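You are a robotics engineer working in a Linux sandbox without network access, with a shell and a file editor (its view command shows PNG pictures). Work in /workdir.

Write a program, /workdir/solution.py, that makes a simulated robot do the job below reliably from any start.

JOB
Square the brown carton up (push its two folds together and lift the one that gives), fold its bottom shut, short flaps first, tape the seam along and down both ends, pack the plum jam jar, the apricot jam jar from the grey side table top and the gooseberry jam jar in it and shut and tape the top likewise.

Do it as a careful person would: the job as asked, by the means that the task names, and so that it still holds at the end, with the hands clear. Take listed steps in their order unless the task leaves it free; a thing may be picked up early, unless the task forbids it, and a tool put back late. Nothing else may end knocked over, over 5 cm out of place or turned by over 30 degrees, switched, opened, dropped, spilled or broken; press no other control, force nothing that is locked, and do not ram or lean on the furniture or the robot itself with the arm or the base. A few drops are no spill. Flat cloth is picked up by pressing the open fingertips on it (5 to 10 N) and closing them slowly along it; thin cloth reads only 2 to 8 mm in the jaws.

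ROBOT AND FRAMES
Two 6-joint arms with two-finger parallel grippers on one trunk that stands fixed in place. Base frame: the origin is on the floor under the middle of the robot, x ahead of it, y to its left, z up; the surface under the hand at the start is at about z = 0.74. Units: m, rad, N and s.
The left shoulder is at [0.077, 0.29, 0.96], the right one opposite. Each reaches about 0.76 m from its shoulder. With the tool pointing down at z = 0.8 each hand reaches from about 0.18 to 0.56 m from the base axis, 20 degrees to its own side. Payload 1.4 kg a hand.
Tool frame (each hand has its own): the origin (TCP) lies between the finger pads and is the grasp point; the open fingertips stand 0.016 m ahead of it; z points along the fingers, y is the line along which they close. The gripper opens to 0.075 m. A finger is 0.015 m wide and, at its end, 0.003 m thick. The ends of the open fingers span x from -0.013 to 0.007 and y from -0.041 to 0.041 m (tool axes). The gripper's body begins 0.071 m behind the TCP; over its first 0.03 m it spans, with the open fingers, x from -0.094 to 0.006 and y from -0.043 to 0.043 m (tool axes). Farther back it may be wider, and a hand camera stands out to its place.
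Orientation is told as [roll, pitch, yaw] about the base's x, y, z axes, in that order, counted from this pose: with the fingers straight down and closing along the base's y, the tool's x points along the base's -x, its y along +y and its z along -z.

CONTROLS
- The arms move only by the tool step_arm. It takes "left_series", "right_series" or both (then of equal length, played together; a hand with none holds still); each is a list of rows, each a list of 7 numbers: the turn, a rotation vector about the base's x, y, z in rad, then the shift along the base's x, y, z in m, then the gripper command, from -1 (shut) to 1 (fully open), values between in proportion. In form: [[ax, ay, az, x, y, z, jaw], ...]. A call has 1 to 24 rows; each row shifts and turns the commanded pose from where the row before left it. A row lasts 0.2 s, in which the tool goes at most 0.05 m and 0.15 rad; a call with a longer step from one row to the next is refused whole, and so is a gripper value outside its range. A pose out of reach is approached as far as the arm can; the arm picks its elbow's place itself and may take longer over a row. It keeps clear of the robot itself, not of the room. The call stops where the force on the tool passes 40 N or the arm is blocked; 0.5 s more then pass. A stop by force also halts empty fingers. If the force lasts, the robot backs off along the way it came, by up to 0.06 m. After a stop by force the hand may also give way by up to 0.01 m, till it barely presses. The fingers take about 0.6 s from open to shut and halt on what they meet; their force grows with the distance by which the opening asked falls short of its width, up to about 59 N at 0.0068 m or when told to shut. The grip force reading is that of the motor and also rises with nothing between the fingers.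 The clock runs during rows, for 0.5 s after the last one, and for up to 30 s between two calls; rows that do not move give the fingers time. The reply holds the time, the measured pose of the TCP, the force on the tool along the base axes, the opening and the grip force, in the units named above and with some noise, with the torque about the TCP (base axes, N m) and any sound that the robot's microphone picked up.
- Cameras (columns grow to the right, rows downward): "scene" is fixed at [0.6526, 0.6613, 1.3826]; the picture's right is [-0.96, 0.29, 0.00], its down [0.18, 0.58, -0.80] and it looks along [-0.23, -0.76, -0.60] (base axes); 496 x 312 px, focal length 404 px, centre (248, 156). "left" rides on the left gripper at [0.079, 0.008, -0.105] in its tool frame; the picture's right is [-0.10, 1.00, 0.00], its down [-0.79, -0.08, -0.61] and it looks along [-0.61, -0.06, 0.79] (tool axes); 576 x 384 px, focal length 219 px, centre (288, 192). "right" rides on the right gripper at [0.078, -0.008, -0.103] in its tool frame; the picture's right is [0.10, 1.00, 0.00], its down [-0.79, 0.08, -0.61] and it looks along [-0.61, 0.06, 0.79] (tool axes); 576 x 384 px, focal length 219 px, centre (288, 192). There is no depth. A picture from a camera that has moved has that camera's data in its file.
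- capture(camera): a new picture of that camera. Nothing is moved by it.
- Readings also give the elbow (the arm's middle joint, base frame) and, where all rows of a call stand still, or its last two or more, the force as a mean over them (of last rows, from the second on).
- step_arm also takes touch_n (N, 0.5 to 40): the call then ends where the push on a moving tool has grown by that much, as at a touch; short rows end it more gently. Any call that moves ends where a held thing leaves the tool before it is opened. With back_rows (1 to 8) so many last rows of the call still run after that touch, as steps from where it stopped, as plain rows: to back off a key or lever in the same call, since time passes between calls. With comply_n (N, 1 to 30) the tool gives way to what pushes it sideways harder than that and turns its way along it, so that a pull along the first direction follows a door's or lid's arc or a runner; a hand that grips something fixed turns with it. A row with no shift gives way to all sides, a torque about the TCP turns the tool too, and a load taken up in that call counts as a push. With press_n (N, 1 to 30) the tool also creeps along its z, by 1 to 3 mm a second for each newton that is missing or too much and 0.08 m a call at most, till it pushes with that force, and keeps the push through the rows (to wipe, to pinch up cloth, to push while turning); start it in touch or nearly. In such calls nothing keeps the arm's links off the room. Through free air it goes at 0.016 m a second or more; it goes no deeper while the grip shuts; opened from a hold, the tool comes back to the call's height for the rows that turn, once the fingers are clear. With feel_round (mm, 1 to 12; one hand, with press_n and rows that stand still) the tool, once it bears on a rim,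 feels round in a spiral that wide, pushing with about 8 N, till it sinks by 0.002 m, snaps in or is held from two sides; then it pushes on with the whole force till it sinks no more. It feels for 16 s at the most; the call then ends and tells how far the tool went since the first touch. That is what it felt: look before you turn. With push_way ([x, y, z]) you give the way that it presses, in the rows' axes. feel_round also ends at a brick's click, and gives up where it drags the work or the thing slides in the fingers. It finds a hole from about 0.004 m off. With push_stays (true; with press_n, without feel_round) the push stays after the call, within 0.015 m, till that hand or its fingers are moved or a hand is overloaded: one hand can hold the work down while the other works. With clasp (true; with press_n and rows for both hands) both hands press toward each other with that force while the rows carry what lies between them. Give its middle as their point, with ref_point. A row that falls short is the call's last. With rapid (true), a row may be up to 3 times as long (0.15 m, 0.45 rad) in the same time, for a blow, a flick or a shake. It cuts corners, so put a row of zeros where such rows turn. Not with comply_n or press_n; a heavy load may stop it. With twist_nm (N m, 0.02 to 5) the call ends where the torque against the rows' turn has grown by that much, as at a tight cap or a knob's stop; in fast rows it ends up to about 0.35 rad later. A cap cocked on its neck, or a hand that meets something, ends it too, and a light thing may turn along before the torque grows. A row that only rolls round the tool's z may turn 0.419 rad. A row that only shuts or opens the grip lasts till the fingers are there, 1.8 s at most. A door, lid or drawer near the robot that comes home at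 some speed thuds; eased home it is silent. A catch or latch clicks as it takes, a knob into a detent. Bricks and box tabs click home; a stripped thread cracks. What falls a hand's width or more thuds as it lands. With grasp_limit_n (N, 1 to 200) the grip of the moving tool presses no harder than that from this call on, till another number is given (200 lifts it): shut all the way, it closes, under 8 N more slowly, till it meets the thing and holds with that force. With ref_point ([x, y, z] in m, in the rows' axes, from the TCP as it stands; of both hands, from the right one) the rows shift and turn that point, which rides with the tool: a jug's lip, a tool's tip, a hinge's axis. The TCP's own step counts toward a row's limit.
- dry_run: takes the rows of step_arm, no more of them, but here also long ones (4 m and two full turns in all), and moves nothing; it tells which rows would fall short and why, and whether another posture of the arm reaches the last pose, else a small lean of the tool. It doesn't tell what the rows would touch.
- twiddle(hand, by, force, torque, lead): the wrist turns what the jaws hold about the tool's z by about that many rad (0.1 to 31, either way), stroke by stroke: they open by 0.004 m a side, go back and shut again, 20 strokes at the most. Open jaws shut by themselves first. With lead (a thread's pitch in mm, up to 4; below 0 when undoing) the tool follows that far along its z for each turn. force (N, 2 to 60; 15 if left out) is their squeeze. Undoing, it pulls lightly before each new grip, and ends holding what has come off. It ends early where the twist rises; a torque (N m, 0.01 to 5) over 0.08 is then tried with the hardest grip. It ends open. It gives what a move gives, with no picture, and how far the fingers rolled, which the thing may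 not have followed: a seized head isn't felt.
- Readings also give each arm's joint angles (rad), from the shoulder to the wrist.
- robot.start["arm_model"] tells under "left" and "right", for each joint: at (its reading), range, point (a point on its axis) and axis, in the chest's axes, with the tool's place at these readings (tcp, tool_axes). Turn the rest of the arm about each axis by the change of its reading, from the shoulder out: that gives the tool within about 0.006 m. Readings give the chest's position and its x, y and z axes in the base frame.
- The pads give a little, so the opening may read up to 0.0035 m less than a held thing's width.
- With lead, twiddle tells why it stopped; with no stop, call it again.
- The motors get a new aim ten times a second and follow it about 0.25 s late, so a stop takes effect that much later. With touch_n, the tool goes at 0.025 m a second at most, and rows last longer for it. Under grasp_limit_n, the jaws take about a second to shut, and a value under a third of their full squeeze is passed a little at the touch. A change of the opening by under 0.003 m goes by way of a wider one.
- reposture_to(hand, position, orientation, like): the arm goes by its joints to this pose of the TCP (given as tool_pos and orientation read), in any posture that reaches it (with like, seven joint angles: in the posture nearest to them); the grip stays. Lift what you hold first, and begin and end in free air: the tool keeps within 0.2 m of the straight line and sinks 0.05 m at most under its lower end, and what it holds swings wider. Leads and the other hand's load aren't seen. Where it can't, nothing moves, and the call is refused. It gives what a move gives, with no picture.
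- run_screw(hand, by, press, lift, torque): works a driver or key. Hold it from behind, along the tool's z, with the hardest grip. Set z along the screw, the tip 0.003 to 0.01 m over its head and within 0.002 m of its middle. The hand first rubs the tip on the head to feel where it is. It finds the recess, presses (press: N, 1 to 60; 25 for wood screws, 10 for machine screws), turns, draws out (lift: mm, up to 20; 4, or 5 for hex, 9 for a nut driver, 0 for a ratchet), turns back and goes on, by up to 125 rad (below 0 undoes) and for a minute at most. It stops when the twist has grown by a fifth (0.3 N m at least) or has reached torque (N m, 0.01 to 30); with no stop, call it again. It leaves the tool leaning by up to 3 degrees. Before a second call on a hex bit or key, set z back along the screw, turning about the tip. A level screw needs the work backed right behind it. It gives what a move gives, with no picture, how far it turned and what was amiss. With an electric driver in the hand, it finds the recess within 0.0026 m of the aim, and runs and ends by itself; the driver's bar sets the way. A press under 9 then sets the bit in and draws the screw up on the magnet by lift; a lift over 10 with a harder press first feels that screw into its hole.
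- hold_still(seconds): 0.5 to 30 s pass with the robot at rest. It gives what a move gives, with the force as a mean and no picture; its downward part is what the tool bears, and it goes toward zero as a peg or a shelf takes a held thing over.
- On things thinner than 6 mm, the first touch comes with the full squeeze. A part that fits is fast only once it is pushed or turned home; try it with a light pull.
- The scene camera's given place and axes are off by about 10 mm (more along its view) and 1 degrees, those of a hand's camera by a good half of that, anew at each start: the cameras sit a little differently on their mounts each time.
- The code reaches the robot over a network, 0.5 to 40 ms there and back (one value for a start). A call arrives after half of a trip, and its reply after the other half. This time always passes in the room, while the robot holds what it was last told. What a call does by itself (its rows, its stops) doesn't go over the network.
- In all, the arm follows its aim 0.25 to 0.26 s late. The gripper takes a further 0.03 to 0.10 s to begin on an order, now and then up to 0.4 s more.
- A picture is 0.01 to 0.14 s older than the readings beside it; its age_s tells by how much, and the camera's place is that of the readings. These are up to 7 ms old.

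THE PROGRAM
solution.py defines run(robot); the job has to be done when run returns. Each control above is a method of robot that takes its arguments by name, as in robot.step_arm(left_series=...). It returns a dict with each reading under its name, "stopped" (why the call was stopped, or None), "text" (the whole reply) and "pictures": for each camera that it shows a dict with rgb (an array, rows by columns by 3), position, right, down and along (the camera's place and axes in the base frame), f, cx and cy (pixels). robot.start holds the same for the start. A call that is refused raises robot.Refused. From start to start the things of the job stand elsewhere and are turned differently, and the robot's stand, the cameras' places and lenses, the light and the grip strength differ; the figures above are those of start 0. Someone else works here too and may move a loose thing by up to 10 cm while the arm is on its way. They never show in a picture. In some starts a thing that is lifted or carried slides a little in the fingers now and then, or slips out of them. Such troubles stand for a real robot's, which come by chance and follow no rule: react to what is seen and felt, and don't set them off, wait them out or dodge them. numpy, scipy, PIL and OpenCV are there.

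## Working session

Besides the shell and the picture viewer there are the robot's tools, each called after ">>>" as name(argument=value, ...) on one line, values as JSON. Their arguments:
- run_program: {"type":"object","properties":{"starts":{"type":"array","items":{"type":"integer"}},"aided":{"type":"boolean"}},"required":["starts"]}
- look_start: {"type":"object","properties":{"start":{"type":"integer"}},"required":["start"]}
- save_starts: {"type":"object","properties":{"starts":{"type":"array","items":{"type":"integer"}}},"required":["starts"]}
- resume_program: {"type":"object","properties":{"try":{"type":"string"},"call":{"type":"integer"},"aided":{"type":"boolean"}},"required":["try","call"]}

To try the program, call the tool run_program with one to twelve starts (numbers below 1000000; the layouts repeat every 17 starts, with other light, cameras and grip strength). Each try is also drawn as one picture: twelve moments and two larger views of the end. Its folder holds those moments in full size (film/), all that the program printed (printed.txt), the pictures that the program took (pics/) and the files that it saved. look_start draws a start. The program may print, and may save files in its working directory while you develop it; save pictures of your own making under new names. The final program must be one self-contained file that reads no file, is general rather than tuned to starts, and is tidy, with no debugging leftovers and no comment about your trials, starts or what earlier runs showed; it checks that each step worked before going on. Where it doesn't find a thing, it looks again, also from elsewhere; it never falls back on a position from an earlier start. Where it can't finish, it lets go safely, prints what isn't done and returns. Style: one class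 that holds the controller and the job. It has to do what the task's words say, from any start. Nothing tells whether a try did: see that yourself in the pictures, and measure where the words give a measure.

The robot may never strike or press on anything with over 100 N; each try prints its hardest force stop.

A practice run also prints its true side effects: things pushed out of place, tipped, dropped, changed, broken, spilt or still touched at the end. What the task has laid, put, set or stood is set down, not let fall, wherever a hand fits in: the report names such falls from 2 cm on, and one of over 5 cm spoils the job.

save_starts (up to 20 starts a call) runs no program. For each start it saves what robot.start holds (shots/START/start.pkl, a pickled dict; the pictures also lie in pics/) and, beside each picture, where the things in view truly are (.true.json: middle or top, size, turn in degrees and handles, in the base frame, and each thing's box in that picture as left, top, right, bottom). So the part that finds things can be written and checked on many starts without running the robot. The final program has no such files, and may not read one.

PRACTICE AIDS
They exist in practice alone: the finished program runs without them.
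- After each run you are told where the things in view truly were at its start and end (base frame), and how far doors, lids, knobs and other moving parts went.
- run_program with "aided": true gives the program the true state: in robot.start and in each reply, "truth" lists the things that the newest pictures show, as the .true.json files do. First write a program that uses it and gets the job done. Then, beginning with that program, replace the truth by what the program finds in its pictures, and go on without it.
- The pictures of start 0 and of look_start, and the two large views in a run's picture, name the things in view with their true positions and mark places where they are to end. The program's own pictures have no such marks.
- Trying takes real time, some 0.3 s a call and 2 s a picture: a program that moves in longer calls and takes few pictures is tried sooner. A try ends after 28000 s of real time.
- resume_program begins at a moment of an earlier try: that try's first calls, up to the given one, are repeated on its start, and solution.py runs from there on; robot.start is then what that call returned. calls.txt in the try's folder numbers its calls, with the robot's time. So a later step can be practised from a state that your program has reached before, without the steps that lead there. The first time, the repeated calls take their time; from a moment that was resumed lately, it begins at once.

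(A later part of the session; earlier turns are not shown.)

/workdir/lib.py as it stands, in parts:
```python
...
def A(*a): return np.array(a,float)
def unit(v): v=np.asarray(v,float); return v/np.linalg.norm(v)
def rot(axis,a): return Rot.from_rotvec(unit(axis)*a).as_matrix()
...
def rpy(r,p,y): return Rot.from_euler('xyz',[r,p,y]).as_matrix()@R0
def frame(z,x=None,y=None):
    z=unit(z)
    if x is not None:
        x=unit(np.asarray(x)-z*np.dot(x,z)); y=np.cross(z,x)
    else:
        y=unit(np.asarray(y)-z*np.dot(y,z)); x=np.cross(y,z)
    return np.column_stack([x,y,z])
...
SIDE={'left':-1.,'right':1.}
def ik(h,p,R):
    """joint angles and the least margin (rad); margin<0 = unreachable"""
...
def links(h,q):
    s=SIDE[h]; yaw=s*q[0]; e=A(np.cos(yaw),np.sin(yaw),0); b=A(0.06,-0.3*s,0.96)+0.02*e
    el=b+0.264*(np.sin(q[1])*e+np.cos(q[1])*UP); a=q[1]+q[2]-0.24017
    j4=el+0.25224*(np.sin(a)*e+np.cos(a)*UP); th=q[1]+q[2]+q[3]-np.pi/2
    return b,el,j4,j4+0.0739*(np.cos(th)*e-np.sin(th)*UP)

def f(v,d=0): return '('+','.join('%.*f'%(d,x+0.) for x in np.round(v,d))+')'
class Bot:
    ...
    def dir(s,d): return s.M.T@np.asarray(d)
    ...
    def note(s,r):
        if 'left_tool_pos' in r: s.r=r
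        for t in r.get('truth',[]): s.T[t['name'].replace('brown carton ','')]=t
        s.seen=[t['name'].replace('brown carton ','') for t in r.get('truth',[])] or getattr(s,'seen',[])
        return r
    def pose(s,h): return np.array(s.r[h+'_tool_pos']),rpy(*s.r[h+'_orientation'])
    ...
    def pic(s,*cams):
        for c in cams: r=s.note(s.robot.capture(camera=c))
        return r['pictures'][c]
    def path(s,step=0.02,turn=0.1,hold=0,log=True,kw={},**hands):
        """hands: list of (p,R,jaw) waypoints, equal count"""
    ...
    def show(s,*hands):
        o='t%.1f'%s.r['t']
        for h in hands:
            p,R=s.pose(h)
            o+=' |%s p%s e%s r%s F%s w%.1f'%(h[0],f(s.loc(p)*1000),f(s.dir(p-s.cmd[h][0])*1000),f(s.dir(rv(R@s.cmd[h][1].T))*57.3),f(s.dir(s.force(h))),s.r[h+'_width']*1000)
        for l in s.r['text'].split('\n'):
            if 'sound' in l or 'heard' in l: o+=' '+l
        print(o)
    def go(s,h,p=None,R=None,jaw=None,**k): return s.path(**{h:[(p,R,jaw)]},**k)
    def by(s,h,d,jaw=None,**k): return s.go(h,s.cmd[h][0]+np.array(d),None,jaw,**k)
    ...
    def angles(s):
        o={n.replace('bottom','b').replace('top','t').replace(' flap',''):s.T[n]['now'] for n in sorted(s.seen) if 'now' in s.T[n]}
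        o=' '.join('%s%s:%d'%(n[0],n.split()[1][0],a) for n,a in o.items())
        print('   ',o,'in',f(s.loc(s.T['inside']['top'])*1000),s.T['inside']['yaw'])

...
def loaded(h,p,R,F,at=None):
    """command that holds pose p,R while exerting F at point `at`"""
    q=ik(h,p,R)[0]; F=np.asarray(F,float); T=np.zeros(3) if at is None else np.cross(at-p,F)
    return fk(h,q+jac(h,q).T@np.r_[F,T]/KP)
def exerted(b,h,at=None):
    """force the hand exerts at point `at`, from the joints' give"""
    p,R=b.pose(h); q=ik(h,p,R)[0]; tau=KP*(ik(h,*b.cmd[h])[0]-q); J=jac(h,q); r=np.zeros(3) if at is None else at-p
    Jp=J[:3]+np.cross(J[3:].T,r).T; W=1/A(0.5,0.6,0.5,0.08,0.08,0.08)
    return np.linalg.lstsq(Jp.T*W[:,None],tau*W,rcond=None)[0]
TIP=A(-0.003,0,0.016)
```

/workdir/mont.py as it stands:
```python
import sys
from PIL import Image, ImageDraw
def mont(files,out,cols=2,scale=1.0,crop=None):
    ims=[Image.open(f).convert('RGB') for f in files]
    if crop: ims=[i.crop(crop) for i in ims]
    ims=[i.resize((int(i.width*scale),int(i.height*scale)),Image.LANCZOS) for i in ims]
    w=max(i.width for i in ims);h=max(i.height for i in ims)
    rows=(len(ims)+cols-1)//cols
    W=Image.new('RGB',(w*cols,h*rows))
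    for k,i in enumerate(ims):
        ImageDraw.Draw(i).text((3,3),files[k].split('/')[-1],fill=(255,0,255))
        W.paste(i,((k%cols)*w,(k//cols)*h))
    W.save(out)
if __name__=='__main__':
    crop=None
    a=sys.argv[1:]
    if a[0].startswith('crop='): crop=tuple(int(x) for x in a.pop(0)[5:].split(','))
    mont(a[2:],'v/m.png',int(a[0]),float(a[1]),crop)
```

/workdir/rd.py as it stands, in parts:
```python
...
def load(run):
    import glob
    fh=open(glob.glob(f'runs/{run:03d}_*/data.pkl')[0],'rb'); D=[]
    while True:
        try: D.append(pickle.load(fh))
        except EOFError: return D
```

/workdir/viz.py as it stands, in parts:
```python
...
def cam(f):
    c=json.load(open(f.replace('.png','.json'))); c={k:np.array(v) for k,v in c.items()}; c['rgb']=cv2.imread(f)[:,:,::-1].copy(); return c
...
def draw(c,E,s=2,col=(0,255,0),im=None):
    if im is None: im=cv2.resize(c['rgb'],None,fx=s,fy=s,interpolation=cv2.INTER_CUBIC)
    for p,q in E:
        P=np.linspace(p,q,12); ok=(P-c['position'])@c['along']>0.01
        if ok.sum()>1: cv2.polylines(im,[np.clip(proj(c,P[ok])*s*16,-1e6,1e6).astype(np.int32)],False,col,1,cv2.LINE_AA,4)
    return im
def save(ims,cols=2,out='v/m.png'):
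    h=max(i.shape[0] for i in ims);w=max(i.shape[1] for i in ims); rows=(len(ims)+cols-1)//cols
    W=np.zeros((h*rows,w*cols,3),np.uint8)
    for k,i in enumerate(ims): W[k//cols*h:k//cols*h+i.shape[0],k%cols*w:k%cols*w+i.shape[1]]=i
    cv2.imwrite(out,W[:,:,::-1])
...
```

View /workdir/v/m.png

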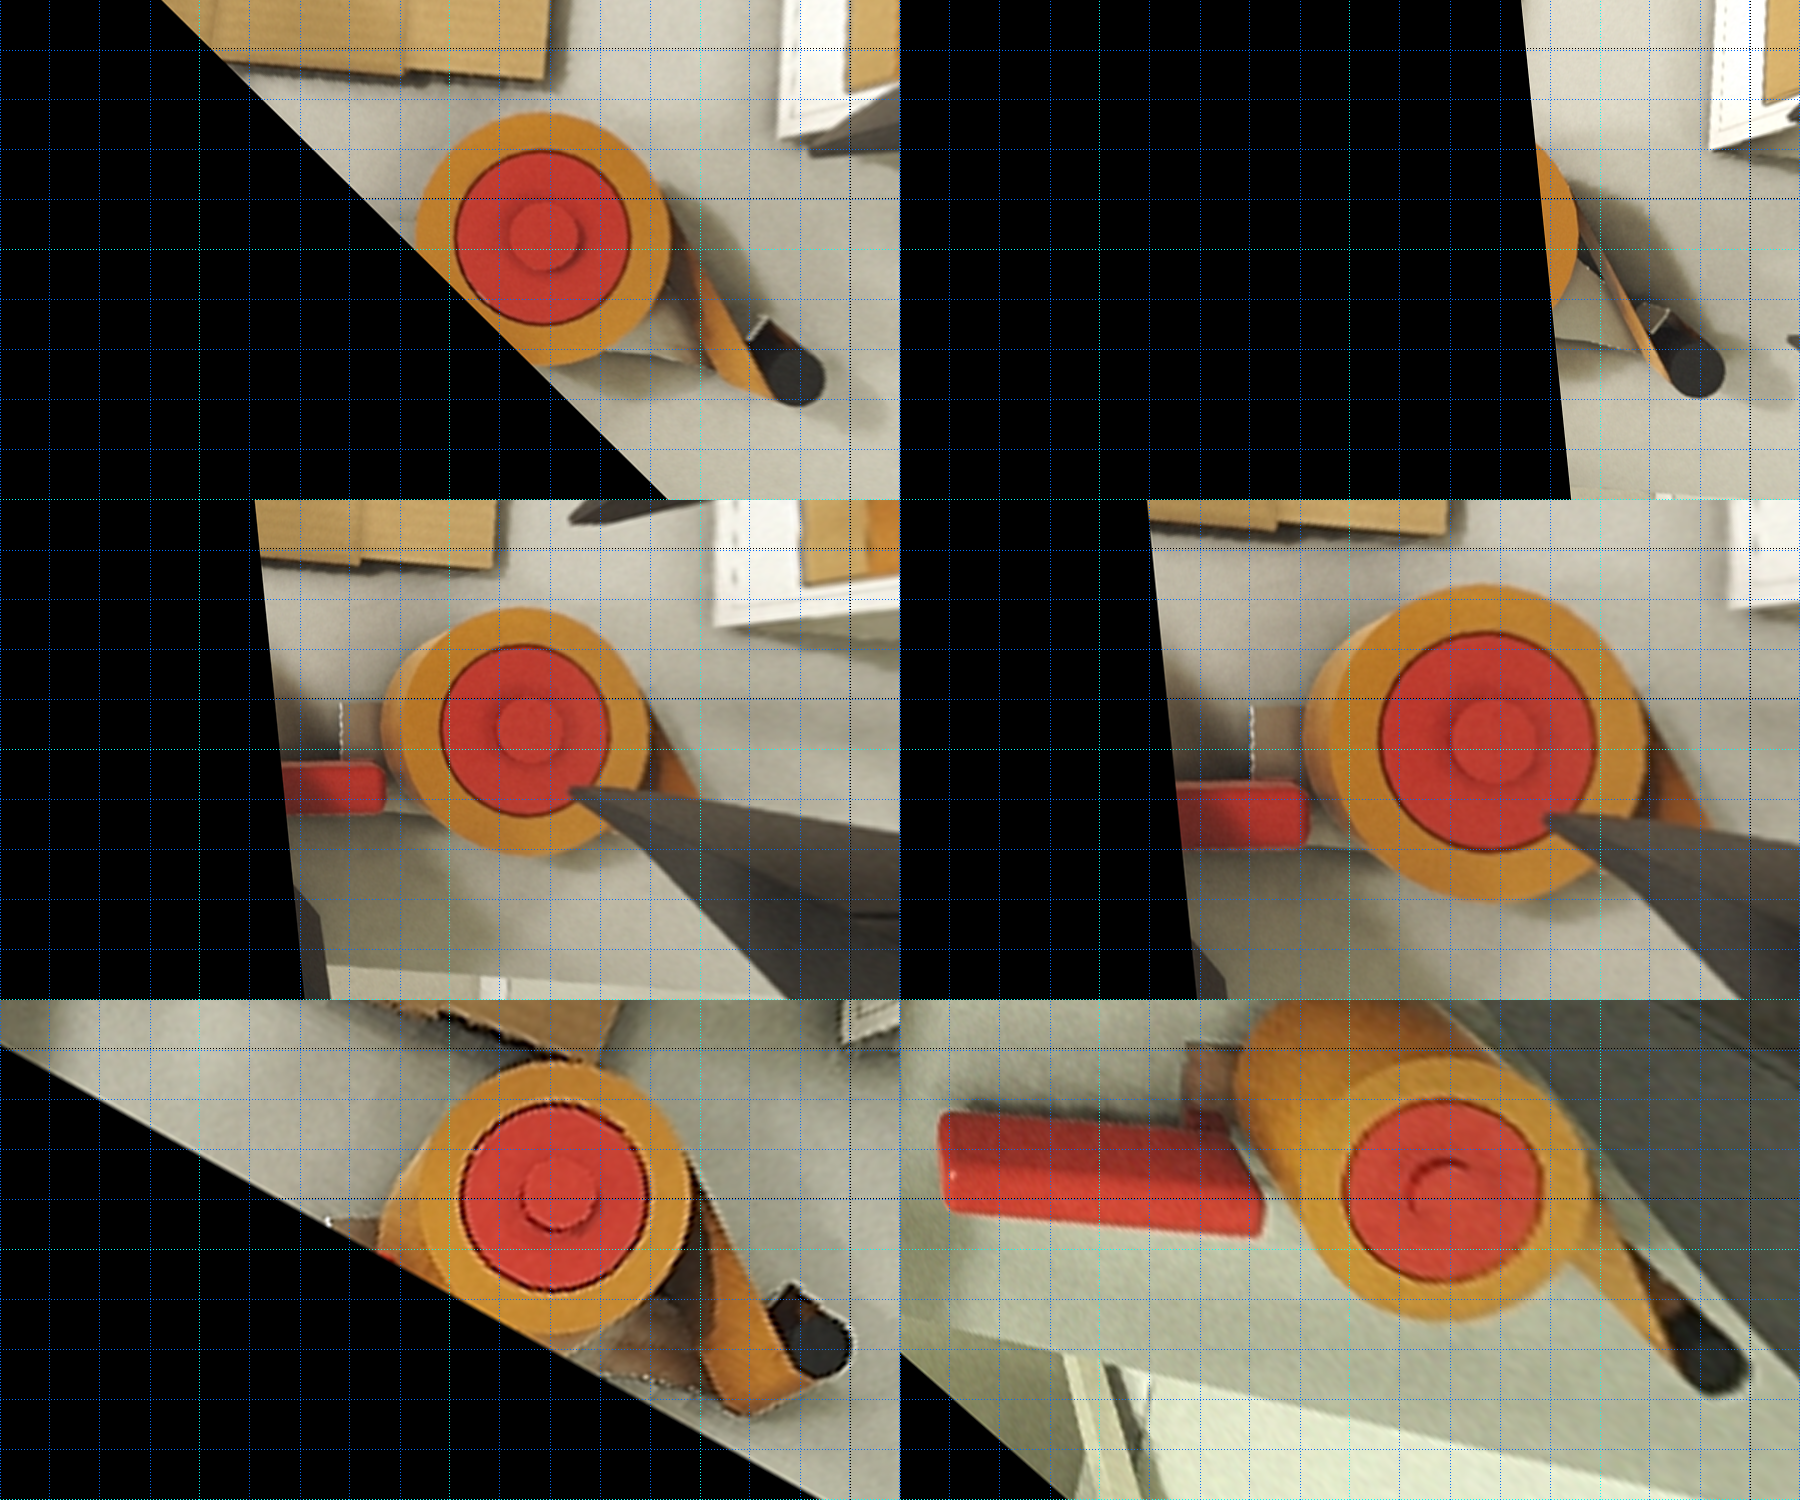

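```bash
cd /workdir; python3 - <<'E'
from viz import *
ims=[]
u=A(1,1,0)/2**.5; v=A(1,-1,0)/2**.5
for i,cen in ((0,(0.632,-0.392)),(15,(0.526,-0.427)),(6,(0.445,-0.421)),(9,(0.632,-0.462))):
    c=cam(f'shots/{i}/pics/000_scene.png'); O=A(*cen,0.74)
    P=[O+a*u+b*v+z*UP for a,b,z in ((-.21,-.0965,0),(.21,-.0965,0),(.21,0.07,0.265),(-.21,0.07,0.265))]
    E=[(P[k],P[(k+1)%4]) for k in range(4)]+[(P[1],P[1]+0.193*v)]
    im=draw(c,E,1.3)
    Q=[O+a*u+b*v for a,b in ((-.44,-.48),(.9,-.48),(.9,0.12),(-.44,0.12))]
    ims.append(draw(c,[(Q[k],Q[(k+1)%4]) for k in range(4)],1.3,(255,0,0),im))
save(ims)
E
```

```text
(no output)
```

View /workdir/v/m.png

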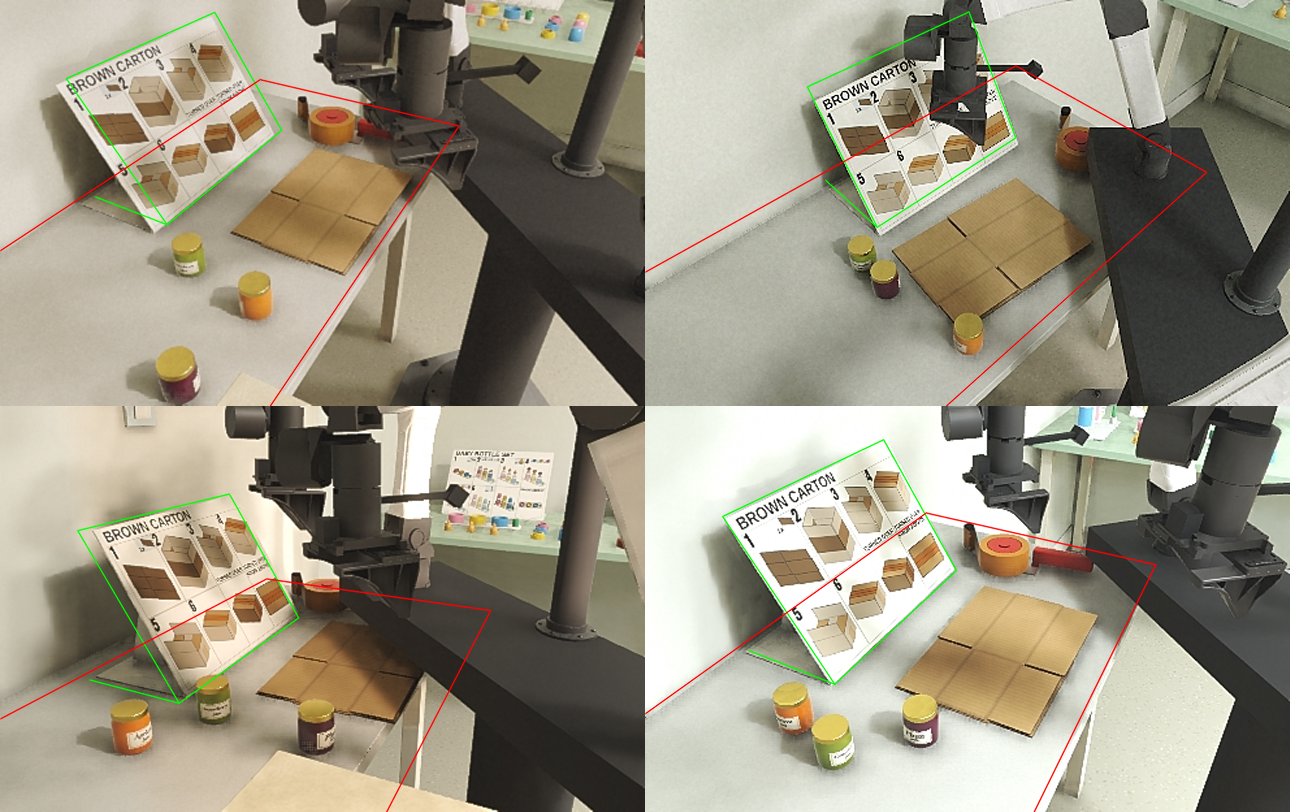

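```bash
cd /workdir; cat > body.py <<'E'
from lib import *
def hand_spheres(h,w=0.075):
    S=[]
    for sy in (-1,1):
        y=sy*w/2
        for x,z,t in ((-0.003,-0.02,0.005),(-0.018,-0.02,0.005),(-0.004,-0.06,0.009),(-0.035,-0.05,0.009),(-0.06,-0.064,0.009),(-0.082,-0.07,0.009)):
            S.append((x,y+sy*t,z,max(t,0.005)))
        for x in (-0.005,-0.044,-0.083): S.append((x,sy*0.034,-0.086,0.013))
    for z in (-0.11,-0.14,-0.166): S.append((-0.044,0,z,0.031))
    S.append((0.079,-0.008*SIDE[h],-0.104,0.018)); S.append((0.04,0,-0.12,0.008))
    return np.array(S)
def boxdist(P,lo,hi):
    d=np.maximum(np.array(lo)-P,P-np.array(hi)); return np.linalg.norm(np.maximum(d,0),axis=-1)+np.minimum(d.max(-1),0)
def cyldist(P,c,r,z0,z1):
    d=np.stack([np.linalg.norm(P[...,:2]-np.asarray(c)[:2],axis=-1)-r,np.maximum(z0-P[...,2],P[...,2]-z1)],-1); return np.linalg.norm(np.maximum(d,0),axis=-1)+np.minimum(d.max(-1),0)
def yawM(a): return rot(UP,a)
class World:
    def __init__(s,b):
        s.b=b; s.extra=[]
    def dist(s,P,gun=True):
        T=s.b.T; D={'table':P[:,2]-0.74+0.004,'beam':boxdist(P,(-0.06,-0.415,0.82),(0.165,0.415,0.86))-0.012}
        for y in (-0.3,0.3): D['sh%+.1f'%y]=cyldist(P,(0.06,y),0.06,0.86,1.0)
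        for n,t in T.items():
            if 'jar' in n: D[n]=cyldist(P,t['centre'],0.026,0.7,t['centre'][2]+0.031)
        if 'red tape gun' in T and gun:
            t=T['red tape gun']; Q=(P-A(*t['centre'][:2],0.74))@yawM(np.radians(t['yaw']))
            D['gun']=np.minimum.reduce([cyldist(Q,(0.035,0.007),0.055,0,0.058),boxdist(Q,(-0.153,-0.03,0),(0,-0.006,0.048)),boxdist(Q,(0.08,-0.062,0),(0.154,-0.02,0.056))])
        if 'carton leaflet' in T:
            t=T['carton leaflet']; Q=(P-A(*t['centre'][:2],0.74))@yawM(np.radians(t['yaw']))
            D['leaf']=np.maximum.reduce([np.abs(Q[:,0])-0.21,Q[:,2]-0.265,-(Q[:,1]+0.0965)*0.855+Q[:,2]*0.519])
        for n,fn in s.extra: D[n]=fn(P)
        return D
    def spheres(s,h,p,R,w):
        S=hand_spheres(h,w); q,m=ik(h,p,R); b,el,j4,wr=links(h,q)
        P=np.vstack([p+S[:,:3]@R.T,np.linspace(el,j4,5),(j4+wr)/2]); r=np.r_[S[:,3],[0.035]*5,0.045]
        return P,r,m
    def clear(s,h,p,R,w=0.0,gun=True):
        P,r,m=s.spheres(h,p,R,w); D={n:(d-r).min() for n,d in s.dist(P,gun).items()}; n=min(D,key=D.get)
        return D[n],n,m
    def best(s,h,cands,w=0.0,gun=True,verbose=True):
        """cands: list of (key, cost, [(p,R),...])"""
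        best=None
        for key,cost,poses in cands:
            m=min(ik(h,p,R)[1] for p,R in poses)
            if m<0.03: continue
            c=min(s.clear(h,p,R,w,gun)[:2] for p,R in poses)
            sc=min(c[0],0.025)*40+min(m,0.35)*2-cost
            if best is None or sc>best[0]: best=(sc,key,c,m,poses)
        if verbose: print('best',h,None if best is None else (np.round(best[1],2),round(best[2][0],3),best[2][1],round(best[3],2)))
        return best[1],best[4]
def tool(az,tilt,roll):
    """fingers lean `tilt` from straight down toward azimuth az; roll 0 = camera under/behind"""
    e=A(np.cos(az),np.sin(az),0); R=frame(e*np.sin(tilt)-UP*np.cos(tilt),x=-e*np.cos(tilt)-UP*np.sin(tilt)); return R@rot((0,0,1),roll)
E
cat > solution.py <<'E'
import sys; sys.path.insert(0,'/workdir')
from body import *
def run(robot):
    b=Bot(robot); W=World(b)
    F=A(0.425,-0.12,0.74); u=A(1,1,0)/2**.5; v=A(1,-1,0)/2**.5
    b.O=F; b.M=np.column_stack([u,v,UP])
    # drag the flat carton
    R=rpy(0,0,0); p=F-u*0.07+UP*0.026
    b.path(right=[(p+UP*0.08,R,0.5),(p+UP*0.01,)],log=0)
    b.go('right',*loaded('right',p,R,-6*UP),step=0.005)
    d=u*0.05-v*0.0
    b.path(right=[loaded('right',p+d*k,R,-6*UP+u*3) for k in (0.5,1)],step=0.005); b.angles()
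    b.by('right',UP*0.1,log=0); b.pic('scene'); b.angles()
    t=b.T['inside']; a=np.radians(t['yaw']+180); u=A(np.cos(a),np.sin(a),0); v=np.cross(u,UP); F=A(*t['top'][:2],0.74)+0.042*v
    b.O=F; b.M=np.column_stack([u,v,UP])
    sg={'left':-1,'right':1}; tip={'left':F+u*0.115,'right':F-u*0.255}; R={};P={}
    for h in SIDE:
        C=[]
        for az in np.arange(-3.1,3.2,0.25):
            for t in (0.3,0.5,0.7,0.9):
                for r in np.arange(-3.14,3.1,0.393):
                    Rr=tool(az,t,r); C.append(((az,t,r),-sg[h]*(Rr[:,2]@u)*1.0,[(tip[h]-Rr@TIP+UP*0.003,Rr)]))
        (P[h],R[h]),=W.best(h,C)[1]
    b.path(**{h:[(P[h]+UP*0.12,R[h],-1),(P[h]+UP*0.03,)] for h in SIDE},log=0)
    b.path(**{h:[(*loaded(h,P[h],R[h],-3*UP),)] for h in SIDE},step=0.005)
    for h in SIDE: P[h][2]=b.pose(h)[0][2]; P[h]=P[h]+sg[h]*u*0.013
    b.pic('scene')
    for N in (5,10,15,20,25,30):
        b.path(**{h:[(*loaded(h,P[h],R[h],sg[h]*u*N-UP*(1.5+N*0.1)),)] for h in SIDE},step=0.004,turn=0.03); b.angles()
        print(f(b.dir(exerted(b,'left')),1),f(b.dir(exerted(b,'right')),1))
        if b.T['left wall']['now']>10: break
    b.pic('scene')
E
```

```text
(no output)
```

>>> run_program(starts=[0], aided=true)

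```text
start 0: the program ran to its end; ended at 60 s after 19 calls; force stops 0; side effects: jam carton back is still touched; picture: runs/010_start0/film.png
truly, at the start (base frame, m): brown carton middle [0.425, -0.12, 0.742], turned -135.0 degrees; plum jam jar middle [0.693, 0.174, 0.771], turned -81.0 degrees; brown carton inside top [0.395, -0.09, 0.813], turned -135.0 degrees; apricot jam jar middle [0.568, 0.063, 0.771], turned 64.0 degrees; gooseberry jam jar middle [0.657, -0.061, 0.771], turned 150.0 degrees; brown carton back bottom flap middle [0.267, -0.159, 0.751], turned to 0.0 degrees (shut 90.0, open 0.0); brown carton back wall middle [0.326, -0.218, 0.751], turned to 178.0 degrees (shut 90.0, open 0.0); brown carton front bottom flap middle [0.366, -0.06, 0.742], turned to 0.0 degrees (shut 90.0, open 0.0); brown carton left bottom flap middle [0.39, -0.042, 0.748], turned to 0.0 degrees (shut 90.0, open 0.0); brown carton left wall middle [0.446, -0.099, 0.748], turned to 2.0 degrees (shut 90.0, open 0.0); brown carton back top flap middle [0.385, -0.278, 0.751], turned to 0.0 degrees (shut 90.0, open 0.0); brown carton front top flap middle [0.484, -0.179, 0.742], turned to 0.0 degrees (shut 90.0, open 0.0); brown carton left top flap middle [0.503, -0.155, 0.748], turned to 0.0 degrees (shut 90.0, open 0.0); red tape gun middle [0.247, -0.416, 0.769], turned -40.0 degrees; carton leaflet middle [0.632, -0.392, 0.873], turned -135.0 degrees
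truly, at the end (base frame, m): brown carton middle [0.434, -0.095, 0.742], turned -134.0 degrees; plum jam jar middle [0.693, 0.174, 0.771], turned -81.0 degrees; brown carton inside top [0.404, -0.066, 0.813], turned -134.0 degrees; apricot jam jar middle [0.578, 0.073, 0.771], turned 67.0 degrees; gooseberry jam jar middle [0.687, -0.033, 0.771], turned 154.0 degrees; brown carton left wall middle [0.455, -0.074, 0.748], turned to 2.0 degrees (shut 90.0, open 0.0); brown carton back wall middle [0.337, -0.196, 0.75], turned to 178.0 degrees (shut 90.0, open 0.0); brown carton front bottom flap middle [0.374, -0.037, 0.742], turned to 0.3 degrees (shut 90.0, open 0.0); brown carton front top flap middle [0.494, -0.154, 0.742], turned to 0.2 degrees (shut 90.0, open 0.0); brown carton left bottom flap middle [0.398, -0.018, 0.748], turned to 0.0 degrees (shut 90.0, open 0.0); brown carton left top flap middle [0.512, -0.129, 0.748], turned to 0.2 degrees (shut 90.0, open 0.0); brown carton back bottom flap middle [0.277, -0.137, 0.75], turned to 0.0 degrees (shut 90.0, open 0.0); brown carton back top flap middle [0.397, -0.254, 0.75], turned to 0.0 degrees (shut 90.0, open 0.0); carton leaflet middle [0.632, -0.392, 0.873], turned -135.0 degrees; red tape gun middle [0.247, -0.416, 0.769], turned -40.0 degrees
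truly, parts that move: brown carton back bottom flap turns from 90 (shut) to 0 (open) degrees: 0 at the start, 0 to 0 on the way, 0 at the end; brown carton back wall turns from 90 (shut) to 0 (open) degrees: 178 at the start, 178 to 178 on the way, 178 at the end; brown carton front bottom flap turns from 90 (shut) to 0 (open) degrees: 0 at the start, 0 to 0.3 on the way, 0.3 at the end; brown carton left bottom flap turns from 90 (shut) to 0 (open) degrees: 0 at the start, 0 to 0 on the way, 0 at the end; brown carton left wall turns from 90 (shut) to 0 (open) degrees: 2 at the start, 2 to 2.1 on the way, 2 at the end; brown carton back top flap turns from 90 (shut) to 0 (open) degrees: 0 at the start, 0 to 0 on the way, 0 at the end; brown carton front top flap turns from 90 (shut) to 0 (open) degrees: 0 at the start, 0 to 0.2 on the way, 0.2 at the end; brown carton left top flap turns from 90 (shut) to 0 (open) degrees: 0 at the start, 0 to 0.2 on the way, 0.2 at the end
t4.7 |r p(-69,-1,28) e(5,-1,13) r(0,1,0) F(2,0,8) w55.9
t8.2 |r p(-17,3,28) e(-15,-1,13) r(0,-3,0) F(-10,-3,8) w56.2
    bb:0 bt:0 bw:178 fb:0 ft:0 lb:0 lt:0 lw:2 in (50,-36,73) -135.0
    bb:0 bt:0 bw:178 fb:0 ft:0 lb:0 lt:0 lw:2 in (51,-37,73) -135.0
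best left (array([-1.1 ,  0.3 ,  1.18]), np.float64(0.026), 'apricot jam jar', np.float64(0.33))
best right (array([0.9, 0.3, 0. ]), np.float64(0.025), 'beam', np.float64(0.41))
t20.6 |l p(115,-11,22) e(-1,6,20) r(-1,1,0) F(2,10,4) w0.0 |r p(-268,-4,16) e(-1,-2,1) r(0,0,0) F(-2,-3,1) w0.0
t23.9 |l p(107,-9,23) e(37,5,16) r(-2,5,3) F(6,3,2) w0.0 |r p(-243,1,19) e(-25,-11,-6) r(2,-5,-1) F(-5,-1,0) w0.0
    bb:0 bt:0 bw:178 fb:0 ft:0 lb:0 lt:0 lw:2 in (8,-41,74) -135.0
(-4.6,1.3,-3.3) (4.0,0.5,-2.8)
t26.5 |l p(104,-8,22) e(68,10,21) r(-3,10,6) F(11,3,4) w0.0 |r p(-242,2,19) e(-57,-21,-19) r(4,-13,-3) F(-11,-2,1) w0.0
    bb:0 bt:0 bw:178 fb:0 ft:0 lb:0 lt:0 lw:2 in (6,-41,73) -135.0
(-9.4,1.1,-3.7) (9.4,0.2,-4.1)
STOP stopped in row 10 (right hand): the arm was blocked (hand on something outside); the commanded pose is now the measured one []
t29.6 |l p(113,-5,26) e(0,0,0) r(0,0,0) F(0,-1,-1) w0.0 |r p(-256,-1,17) e(0,0,0) r(0,0,0) F(0,0,1) w0.0
    bb:0 bt:0 bw:178 fb:0 ft:0 lb:0 lt:0 lw:2 in (7,-41,73) -135.0
(0.0,0.0,0.0) (0.0,0.0,0.0)
STOP stopped in row 15 (left hand): the arm was blocked (hand on something outside); the commanded pose is now the measured one []
t39.0 |l p(108,1,32) e(0,0,0) r(0,0,0) F(-1,-8,0) w0.0 |r p(-263,-8,15) e(0,0,0) r(0,0,0) F(-5,-1,8) w0.0
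    bb:0 bt:0 bw:178 fb:0 ft:0 lb:0 lt:0 lw:2 in (8,-41,73) -136.0
(0.0,0.0,0.0) (0.0,0.0,0.0)
STOP stopped in row 24 (right hand): the arm was blocked (hand on something outside); the commanded pose is now the measured one []
t50.2 |l p(20,11,37) e(0,0,0) r(0,0,0) F(1,0,0) w0.0 |r p(-189,26,13) e(0,0,0) r(0,0,0) F(-1,0,2) w0.0
    bb:0 bt:0 bw:178 fb:0 ft:0 lb:0 lt:0 lw:2 in (68,-34,73) -133.0
(0.0,0.0,0.0) (0.0,0.0,0.0)
STOP None ['left hand out of reach, approached as far as the arm can: row 18 (row 18: the arm would meet the other arm; short by 0.003 m and 0.0 rad)']
t59.7 |l p(-89,-23,31) e(0,0,0) r(0,0,0) F(3,-5,10) w0.0 |r p(-62,52,131) e(0,0,0) r(0,0,0) F(-2,1,2) w0.0
    bb:0 bt:0 bw:178 fb:0 ft:0 lb:0 lt:0 lw:2 in (-28,-58,73) -134.0
(0.0,0.0,0.0) (0.0,0.0,0.0)
```

```bash
cd /workdir; cat >> body.py <<'E'
def cands(tips,cost,tilts=(0.0,0.3,0.5,0.7,0.9),tip=TIP,azs=None):
    C=[]
    for t in tilts:
        for az in (np.arange(-3.14,3.1,0.262) if azs is None else azs) if t else (0,):
            for r in np.arange(-3.14,3.1,0.262):
                R=tool(az,t,r); c=cost(R)
                if c is not None: C.append(((az,t,r),c,[(p-R@tip,R) for p in tips]))
    return C
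def settle(b,h,p,R,n=3,tol=0.001,F=None):
    """servo the measured pose onto p,R"""
    for i in range(n):
        pm,Rm=b.pose(h); e=p-pm
        if np.linalg.norm(e)<tol: break
        b.go(h,b.cmd[h][0]+e,R@Rm.T@b.cmd[h][1],log=0)
E
cat > solution.py <<'E'
import sys; sys.path.insert(0,'/workdir')
from body import *
def run(robot):
    b=Bot(robot); W=World(b); b.pic('scene')
    t=b.T['inside']; a=np.radians(t['yaw']+180); u=A(np.cos(a),np.sin(a),0); v=np.cross(u,UP); F=A(*t['top'][:2],0.74)+0.042*v
    b.O=F; b.M=np.column_stack([u,v,UP])
    RR=frame(u*np.sin(0.35)-UP*np.cos(0.35),x=-u); pr=F-u*0.256-RR@TIP
    RL=frame(v*np.sin(0.5)-UP*np.cos(0.5),x=-v); pl=F-v*0.14-u*0.0-RL@TIP
    b.path(left=[(pl+UP*0.12,RL,-1),(pl+UP*0.02,)],right=[(pr+UP*0.12,RR,-1),(pr+UP*0.02,)],log=0)
    b.path(left=[loaded('left',pl,RL,-3*UP)],right=[loaded('right',pr,RR,-3*UP)],step=0.005)
    pl[2]=b.pose('left')[0][2]; pr[2]=b.pose('right')[0][2]
    b.go('left',pl+UP*0.002,RL); b.go('left',pl+v*0.022+UP*0.001,step=0.003); b.angles(); b.pic('left')
    p=b.pose('left')[0]; p[2]=pl[2]
    settle(b,'left',p+UP*0.007,RL); b.show('left')
    settle(b,'left',p+UP*0.007+v*0.008,RL); b.show('left'); b.angles(); b.pic('left')
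    p=b.pose('left')[0]; p[2]=pl[2]+0.003
    b.go('left',*loaded('left',p,RL,-6*UP),step=0.004); b.pic('left')
    pr=pr+u*0.016+UP*0.001
    b.go('right',*loaded('right',pr,RR,3*u),step=0.004)
    for ph in np.radians([5,10,20,30]):
        b.go('right',*loaded('right',pr+0.14*(UP*np.sin(ph)+u*(1-np.cos(ph))),RR,3*u+UP),step=0.004); b.angles(); print(f(b.dir(exerted(b,'right')),1))
    b.pic('scene','left','right')
E
```

```text
(no output)
```

>>> resume_program(try="010_start0", call=4, aided=true)

```text
start 0: the program ran to its end; ended at 35 s after 23 calls; force stops 0; side effects: none; picture: runs/011_start0/film.png
truly, at the start (base frame, m): brown carton middle [0.425, -0.12, 0.742], turned -135.0 degrees; plum jam jar middle [0.693, 0.174, 0.771], turned -81.0 degrees; brown carton inside top [0.395, -0.09, 0.813], turned -135.0 degrees; apricot jam jar middle [0.568, 0.063, 0.771], turned 64.0 degrees; gooseberry jam jar middle [0.657, -0.061, 0.771], turned 150.0 degrees; brown carton back bottom flap middle [0.267, -0.159, 0.751], turned to 0.0 degrees (shut 90.0, open 0.0); brown carton back wall middle [0.326, -0.218, 0.751], turned to 178.0 degrees (shut 90.0, open 0.0); brown carton front bottom flap middle [0.366, -0.06, 0.742], turned to 0.0 degrees (shut 90.0, open 0.0); brown carton left bottom flap middle [0.39, -0.042, 0.748], turned to 0.0 degrees (shut 90.0, open 0.0); brown carton left wall middle [0.446, -0.099, 0.748], turned to 2.0 degrees (shut 90.0, open 0.0); brown carton back top flap middle [0.385, -0.278, 0.751], turned to 0.0 degrees (shut 90.0, open 0.0); brown carton front top flap middle [0.484, -0.179, 0.742], turned to 0.0 degrees (shut 90.0, open 0.0); brown carton left top flap middle [0.503, -0.155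, 0.748], turned to 0.0 degrees (shut 90.0, open 0.0); red tape gun middle [0.247, -0.416, 0.769], turned -40.0 degrees; carton leaflet middle [0.632, -0.392, 0.873], turned -135.0 degrees
truly, at the end (base frame, m): brown carton middle [0.465, -0.088, 0.742], turned -135.0 degrees; plum jam jar middle [0.693, 0.174, 0.771], turned -81.0 degrees; brown carton inside top [0.435, -0.058, 0.813], turned -135.0 degrees; apricot jam jar middle [0.568, 0.063, 0.771], turned 64.0 degrees; gooseberry jam jar middle [0.657, -0.061, 0.771], turned 150.0 degrees; brown carton front bottom flap middle [0.405, -0.029, 0.742], turned to 0.0 degrees (shut 90.0, open 0.0); brown carton left bottom flap middle [0.429, -0.01, 0.748], turned to 0.0 degrees (shut 90.0, open 0.0); brown carton right wall middle [0.345, -0.209, 0.744], turned to 2.0 degrees (shut 90.0, open 0.0); brown carton back wall middle [0.366, -0.187, 0.751], turned to 178.0 degrees (shut 90.0, open 0.0); brown carton right top flap middle [0.402, -0.265, 0.744], turned to -0.0 degrees (shut 90.0, open 0.0); brown carton right bottom flap middle [0.288, -0.152, 0.744], turned to -0.0 degrees (shut 90.0, open 0.0); brown carton back top flap middle [0.426, -0.246, 0.751], turned to 0.0 degrees (shut 90.0, open 0.0); brown carton back bottom flap middle [0.307, -0.128, 0.751], turned to 0.0 degrees (shut 90.0, open 0.0); brown carton left wall middle [0.486, -0.066, 0.748], turned to 2.0 degrees (shut 90.0, open 0.0); red tape gun middle [0.247, -0.416, 0.769], turned -40.0 degrees; brown carton left top flap middle [0.543, -0.123, 0.748], turned to 0.0 degrees (shut 90.0, open 0.0)
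truly, parts that move: brown carton back bottom flap turns from 90 (shut) to 0 (open) degrees: 0 at the start, 0 to 0 on the way, 0 at the end; brown carton back wall turns from 90 (shut) to 0 (open) degrees: 178 at the start, 178 to 178 on the way, 178 at the end; brown carton front bottom flap turns from 90 (shut) to 0 (open) degrees: 0 at the start, 0 to 0 on the way, 0 at the end; brown carton left bottom flap turns from 90 (shut) to 0 (open) degrees: 0 at the start, 0 to 0 on the way, 0 at the end; brown carton left wall turns from 90 (shut) to 0 (open) degrees: 2 at the start, 2 to 2 on the way, 2 at the end; brown carton back top flap turns from 90 (shut) to 0 (open) degrees: 0 at the start, 0 to 0 on the way, 0 at the end; brown carton front top flap turns from 90 (shut) to 0 (open) degrees: 0 at the start, 0 to 0.1 on the way, 0.1 at the end; brown carton left top flap turns from 90 (shut) to 0 (open) degrees: 0 at the start, 0 to 0 on the way, 0 at the end
t15.5 |l p(0,-156,18) e(0,7,15) r(-1,0,0) F(-1,-5,9) w0.0 |r p(-267,-1,20) e(3,2,8) r(1,0,0) F(1,0,1) w0.0
t16.5 |l p(-1,-156,20) e(-1,-5,0) r(1,0,0) F(0,-1,2) w0.0
t18.6 |l p(0,-154,19) e(0,-26,0) r(5,0,0) F(-1,-8,7) w0.0
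    bb:0 bt:0 bw:178 fb:0 ft:0 lb:0 lt:0 lw:2 in (0,-42,73) -135.0
t20.9 |l p(0,-153,21) e(0,-27,-15) r(6,0,0) F(-1,-1,0) w0.0
t23.1 |l p(-1,-144,28) e(-1,-1,4) r(-1,0,0) F(0,-2,1) w0.0
    bb:0 bt:0 bw:178 fb:0 ft:0 lb:0 lt:0 lw:2 rb:0 in (0,-42,73) -135.0
t25.5 |l p(-1,-153,20) e(1,17,17) r(-4,0,0) F(1,0,8) w0.0
t28.5 |r p(-228,7,33) e(0,-1,6) r(1,0,0) F(-1,0,-1) w0.0
t29.8 |r p(-226,8,45) e(0,-1,5) r(1,0,0) F(-1,1,-2) w0.0
    bb:0 bt:0 bw:178 fb:0 ft:0 lb:0 lt:0 lw:2 rb:0 in (0,-42,73) -135.0
(3.8,2.0,-11.6)
t31.2 |r p(-224,9,57) e(1,0,4) r(1,0,0) F(0,0,-2) w0.0
    bb:0 bt:0 bw:178 fb:0 ft:0 lb:0 lt:0 lw:2 rb:0 in (0,-42,73) -135.0
(3.0,1.8,-9.2)
t33.1 |r p(-217,6,81) e(2,-2,4) r(1,0,0) F(1,2,-3) w0.0
    bb:0 bt:0 bw:178 fb:0 ft:0 lb:0 lt:0 lw:2 rb:0 in (0,-42,73) -135.0
(2.4,1.8,-7.5)
t35.1 |r p(-207,6,103) e(2,-2,4) r(1,0,0) F(-3,0,-2) w0.0
    bb:0 bt:0 bw:178 fb:0 ft:0 lb:0 lt:0 lw:2 rb:0 in (0,-42,73) -135.0
(2.2,1.6,-6.6)
```

```bash
cd /workdir; ls runs/011_start0/pics/*png; python3 mont.py 3 1.1 $(ls runs/011_start0/pics/*left.png | tail -4) $(ls runs/011_start0/pics/*right.png | tail -1) $(ls runs/011_start0/pics/*scene.png | tail -1)
```

```text
runs/011_start0/pics/006_scene.png
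runs/011_start0/pics/012_left.png
runs/011_start0/pics/020_left.png
runs/011_start0/pics/022_left.png
runs/011_start0/pics/030_scene.png
runs/011_start0/pics/031_left.png
runs/011_start0/pics/032_right.png
```

View /workdir/v/m.png

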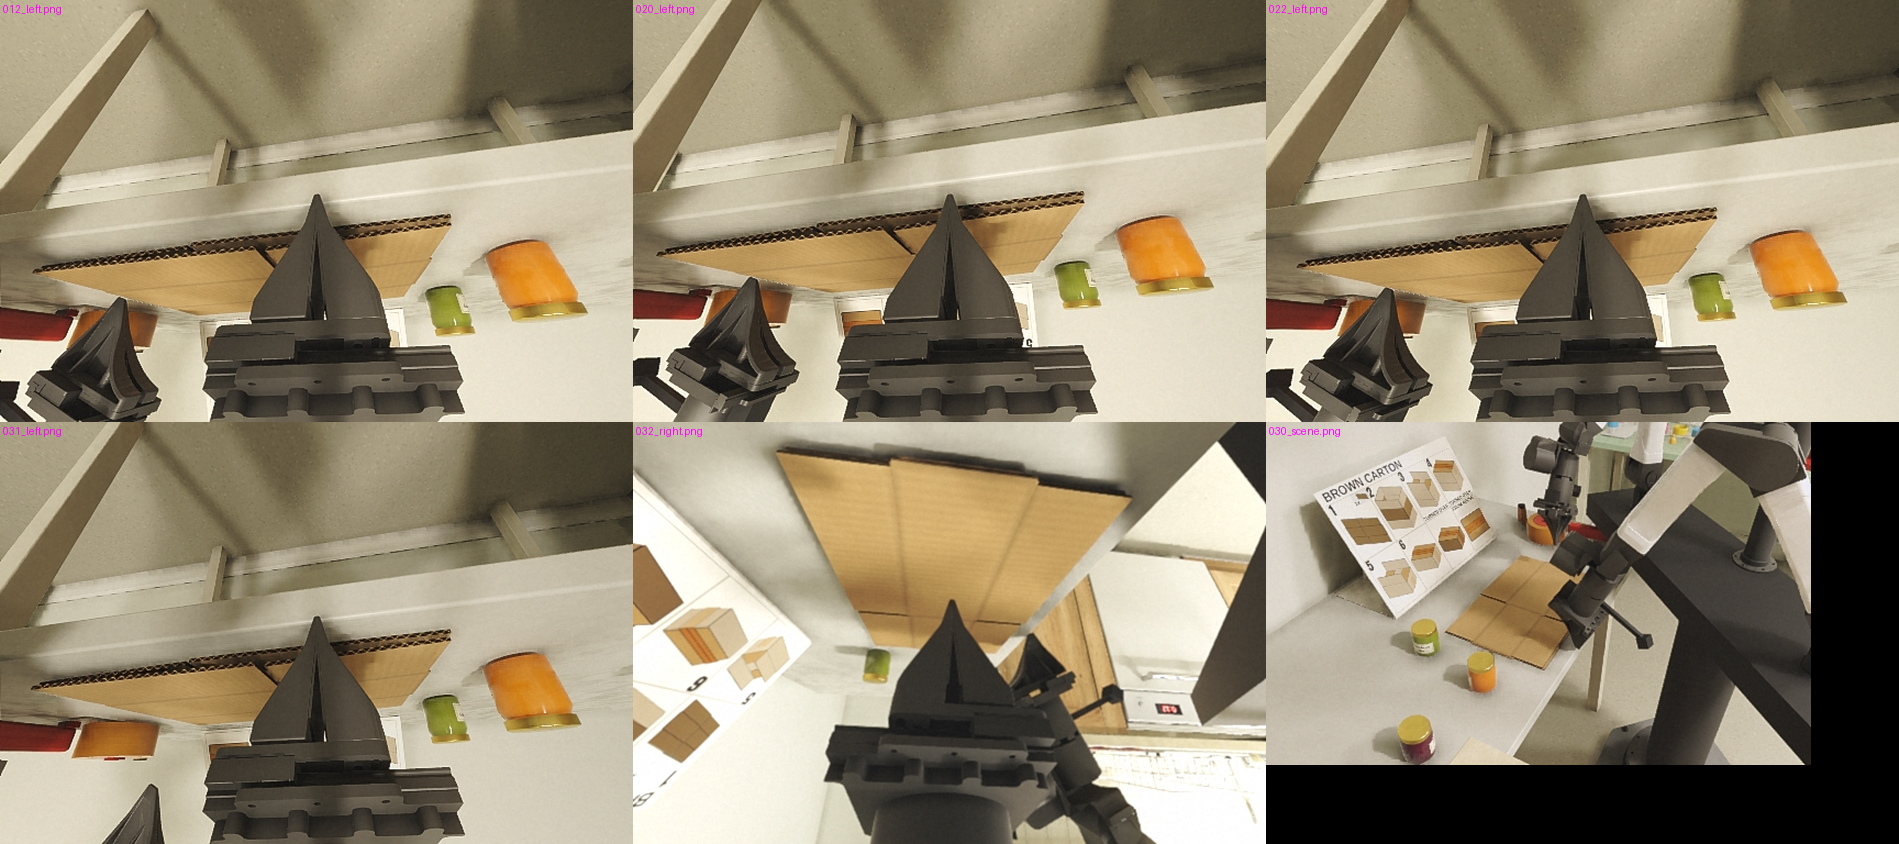

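```bash
cd /workdir; cat runs/008_start2/calls.txt | tr '\n' ';'; cat >> body.py <<'E'
def restore(b,run):
    from rd import load
    import os
    cwd=os.getcwd(); os.chdir('/workdir'); D=load(run); os.chdir(cwd)
    c,r=min(D,key=lambda d:abs(d[1]['t']-b.r['t'])); b.cmd=dict(c)
    for h in SIDE: b.jaw[h]=-1 if b.r[h+'_width']<0.04 else b.jaw[h]
E
cat > solution.py <<'E'
import sys; sys.path.insert(0,'/workdir')
from body import *
def run(robot):
    b=Bot(robot); restore(b,8)
    a=np.radians(77); u=A(np.cos(a),np.sin(a),0); v=np.cross(u,UP); F=A(0.395,0.121,0.74)+0.042*v
    b.O=F; b.M=np.column_stack([u,v,UP]); b.show('left','right')
    tp={h:b.pose(h)[0]+b.pose(h)[1]@A(0,0,0.012) for h in SIDE}
    d=unit(tp['left']-tp['right'])
    L=[];Rr=[]
    for k in np.linspace(0,1,6):
        RL=frame(-u*np.sin(0.25+0.6*k)-UP*np.cos(0.25+0.6*k),x=-v); RR=frame(u*np.sin(0.3+0.9*k)-UP*np.cos(0.3+0.9*k),x=-v)
        L.append(loaded('left',tp['left']-RL@A(0,0,0.012),RL,-5*u-4*UP)); Rr.append(loaded('right',tp['right']-RR@A(0,0,0.012),RR,5*d))
    b.path(left=L,right=Rr,step=0.005,turn=0.05); b.pic('scene'); b.angles()
    for N in (12,18,24,30):
        r=b.note(robot.step_arm(left_series=[[0]*6+[-1]]*10,right_series=[[0]*6+[-1]]*10,press_n=N,clasp=True))
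        print(r['stopped'],[l for l in r['text'].split('\n') if not l.startswith(('left','right','chest'))]); b.show('left','right'); b.angles()
    b.pic('scene')
E
```

```text
1 3.6 s step_arm;2 5.7 s step_arm;3 6.8 s step_arm;4 7.6 s step_arm;5 8.7 s step_arm;6 9.8 s step_arm;7 10.9 s step_arm;8 12.1 s step_arm;9 12.1 s capture;10 12.1 s capture;11 12.2 s capture;12 13.5 s step_arm;13 14.9 s step_arm;14 16.8 s step_arm;15 18.7 s step_arm;16 21.3 s step_arm;17 23.8 s step_arm;18 23.8 s capture;19 23.8 s capture;20 23.9 s capture;
```

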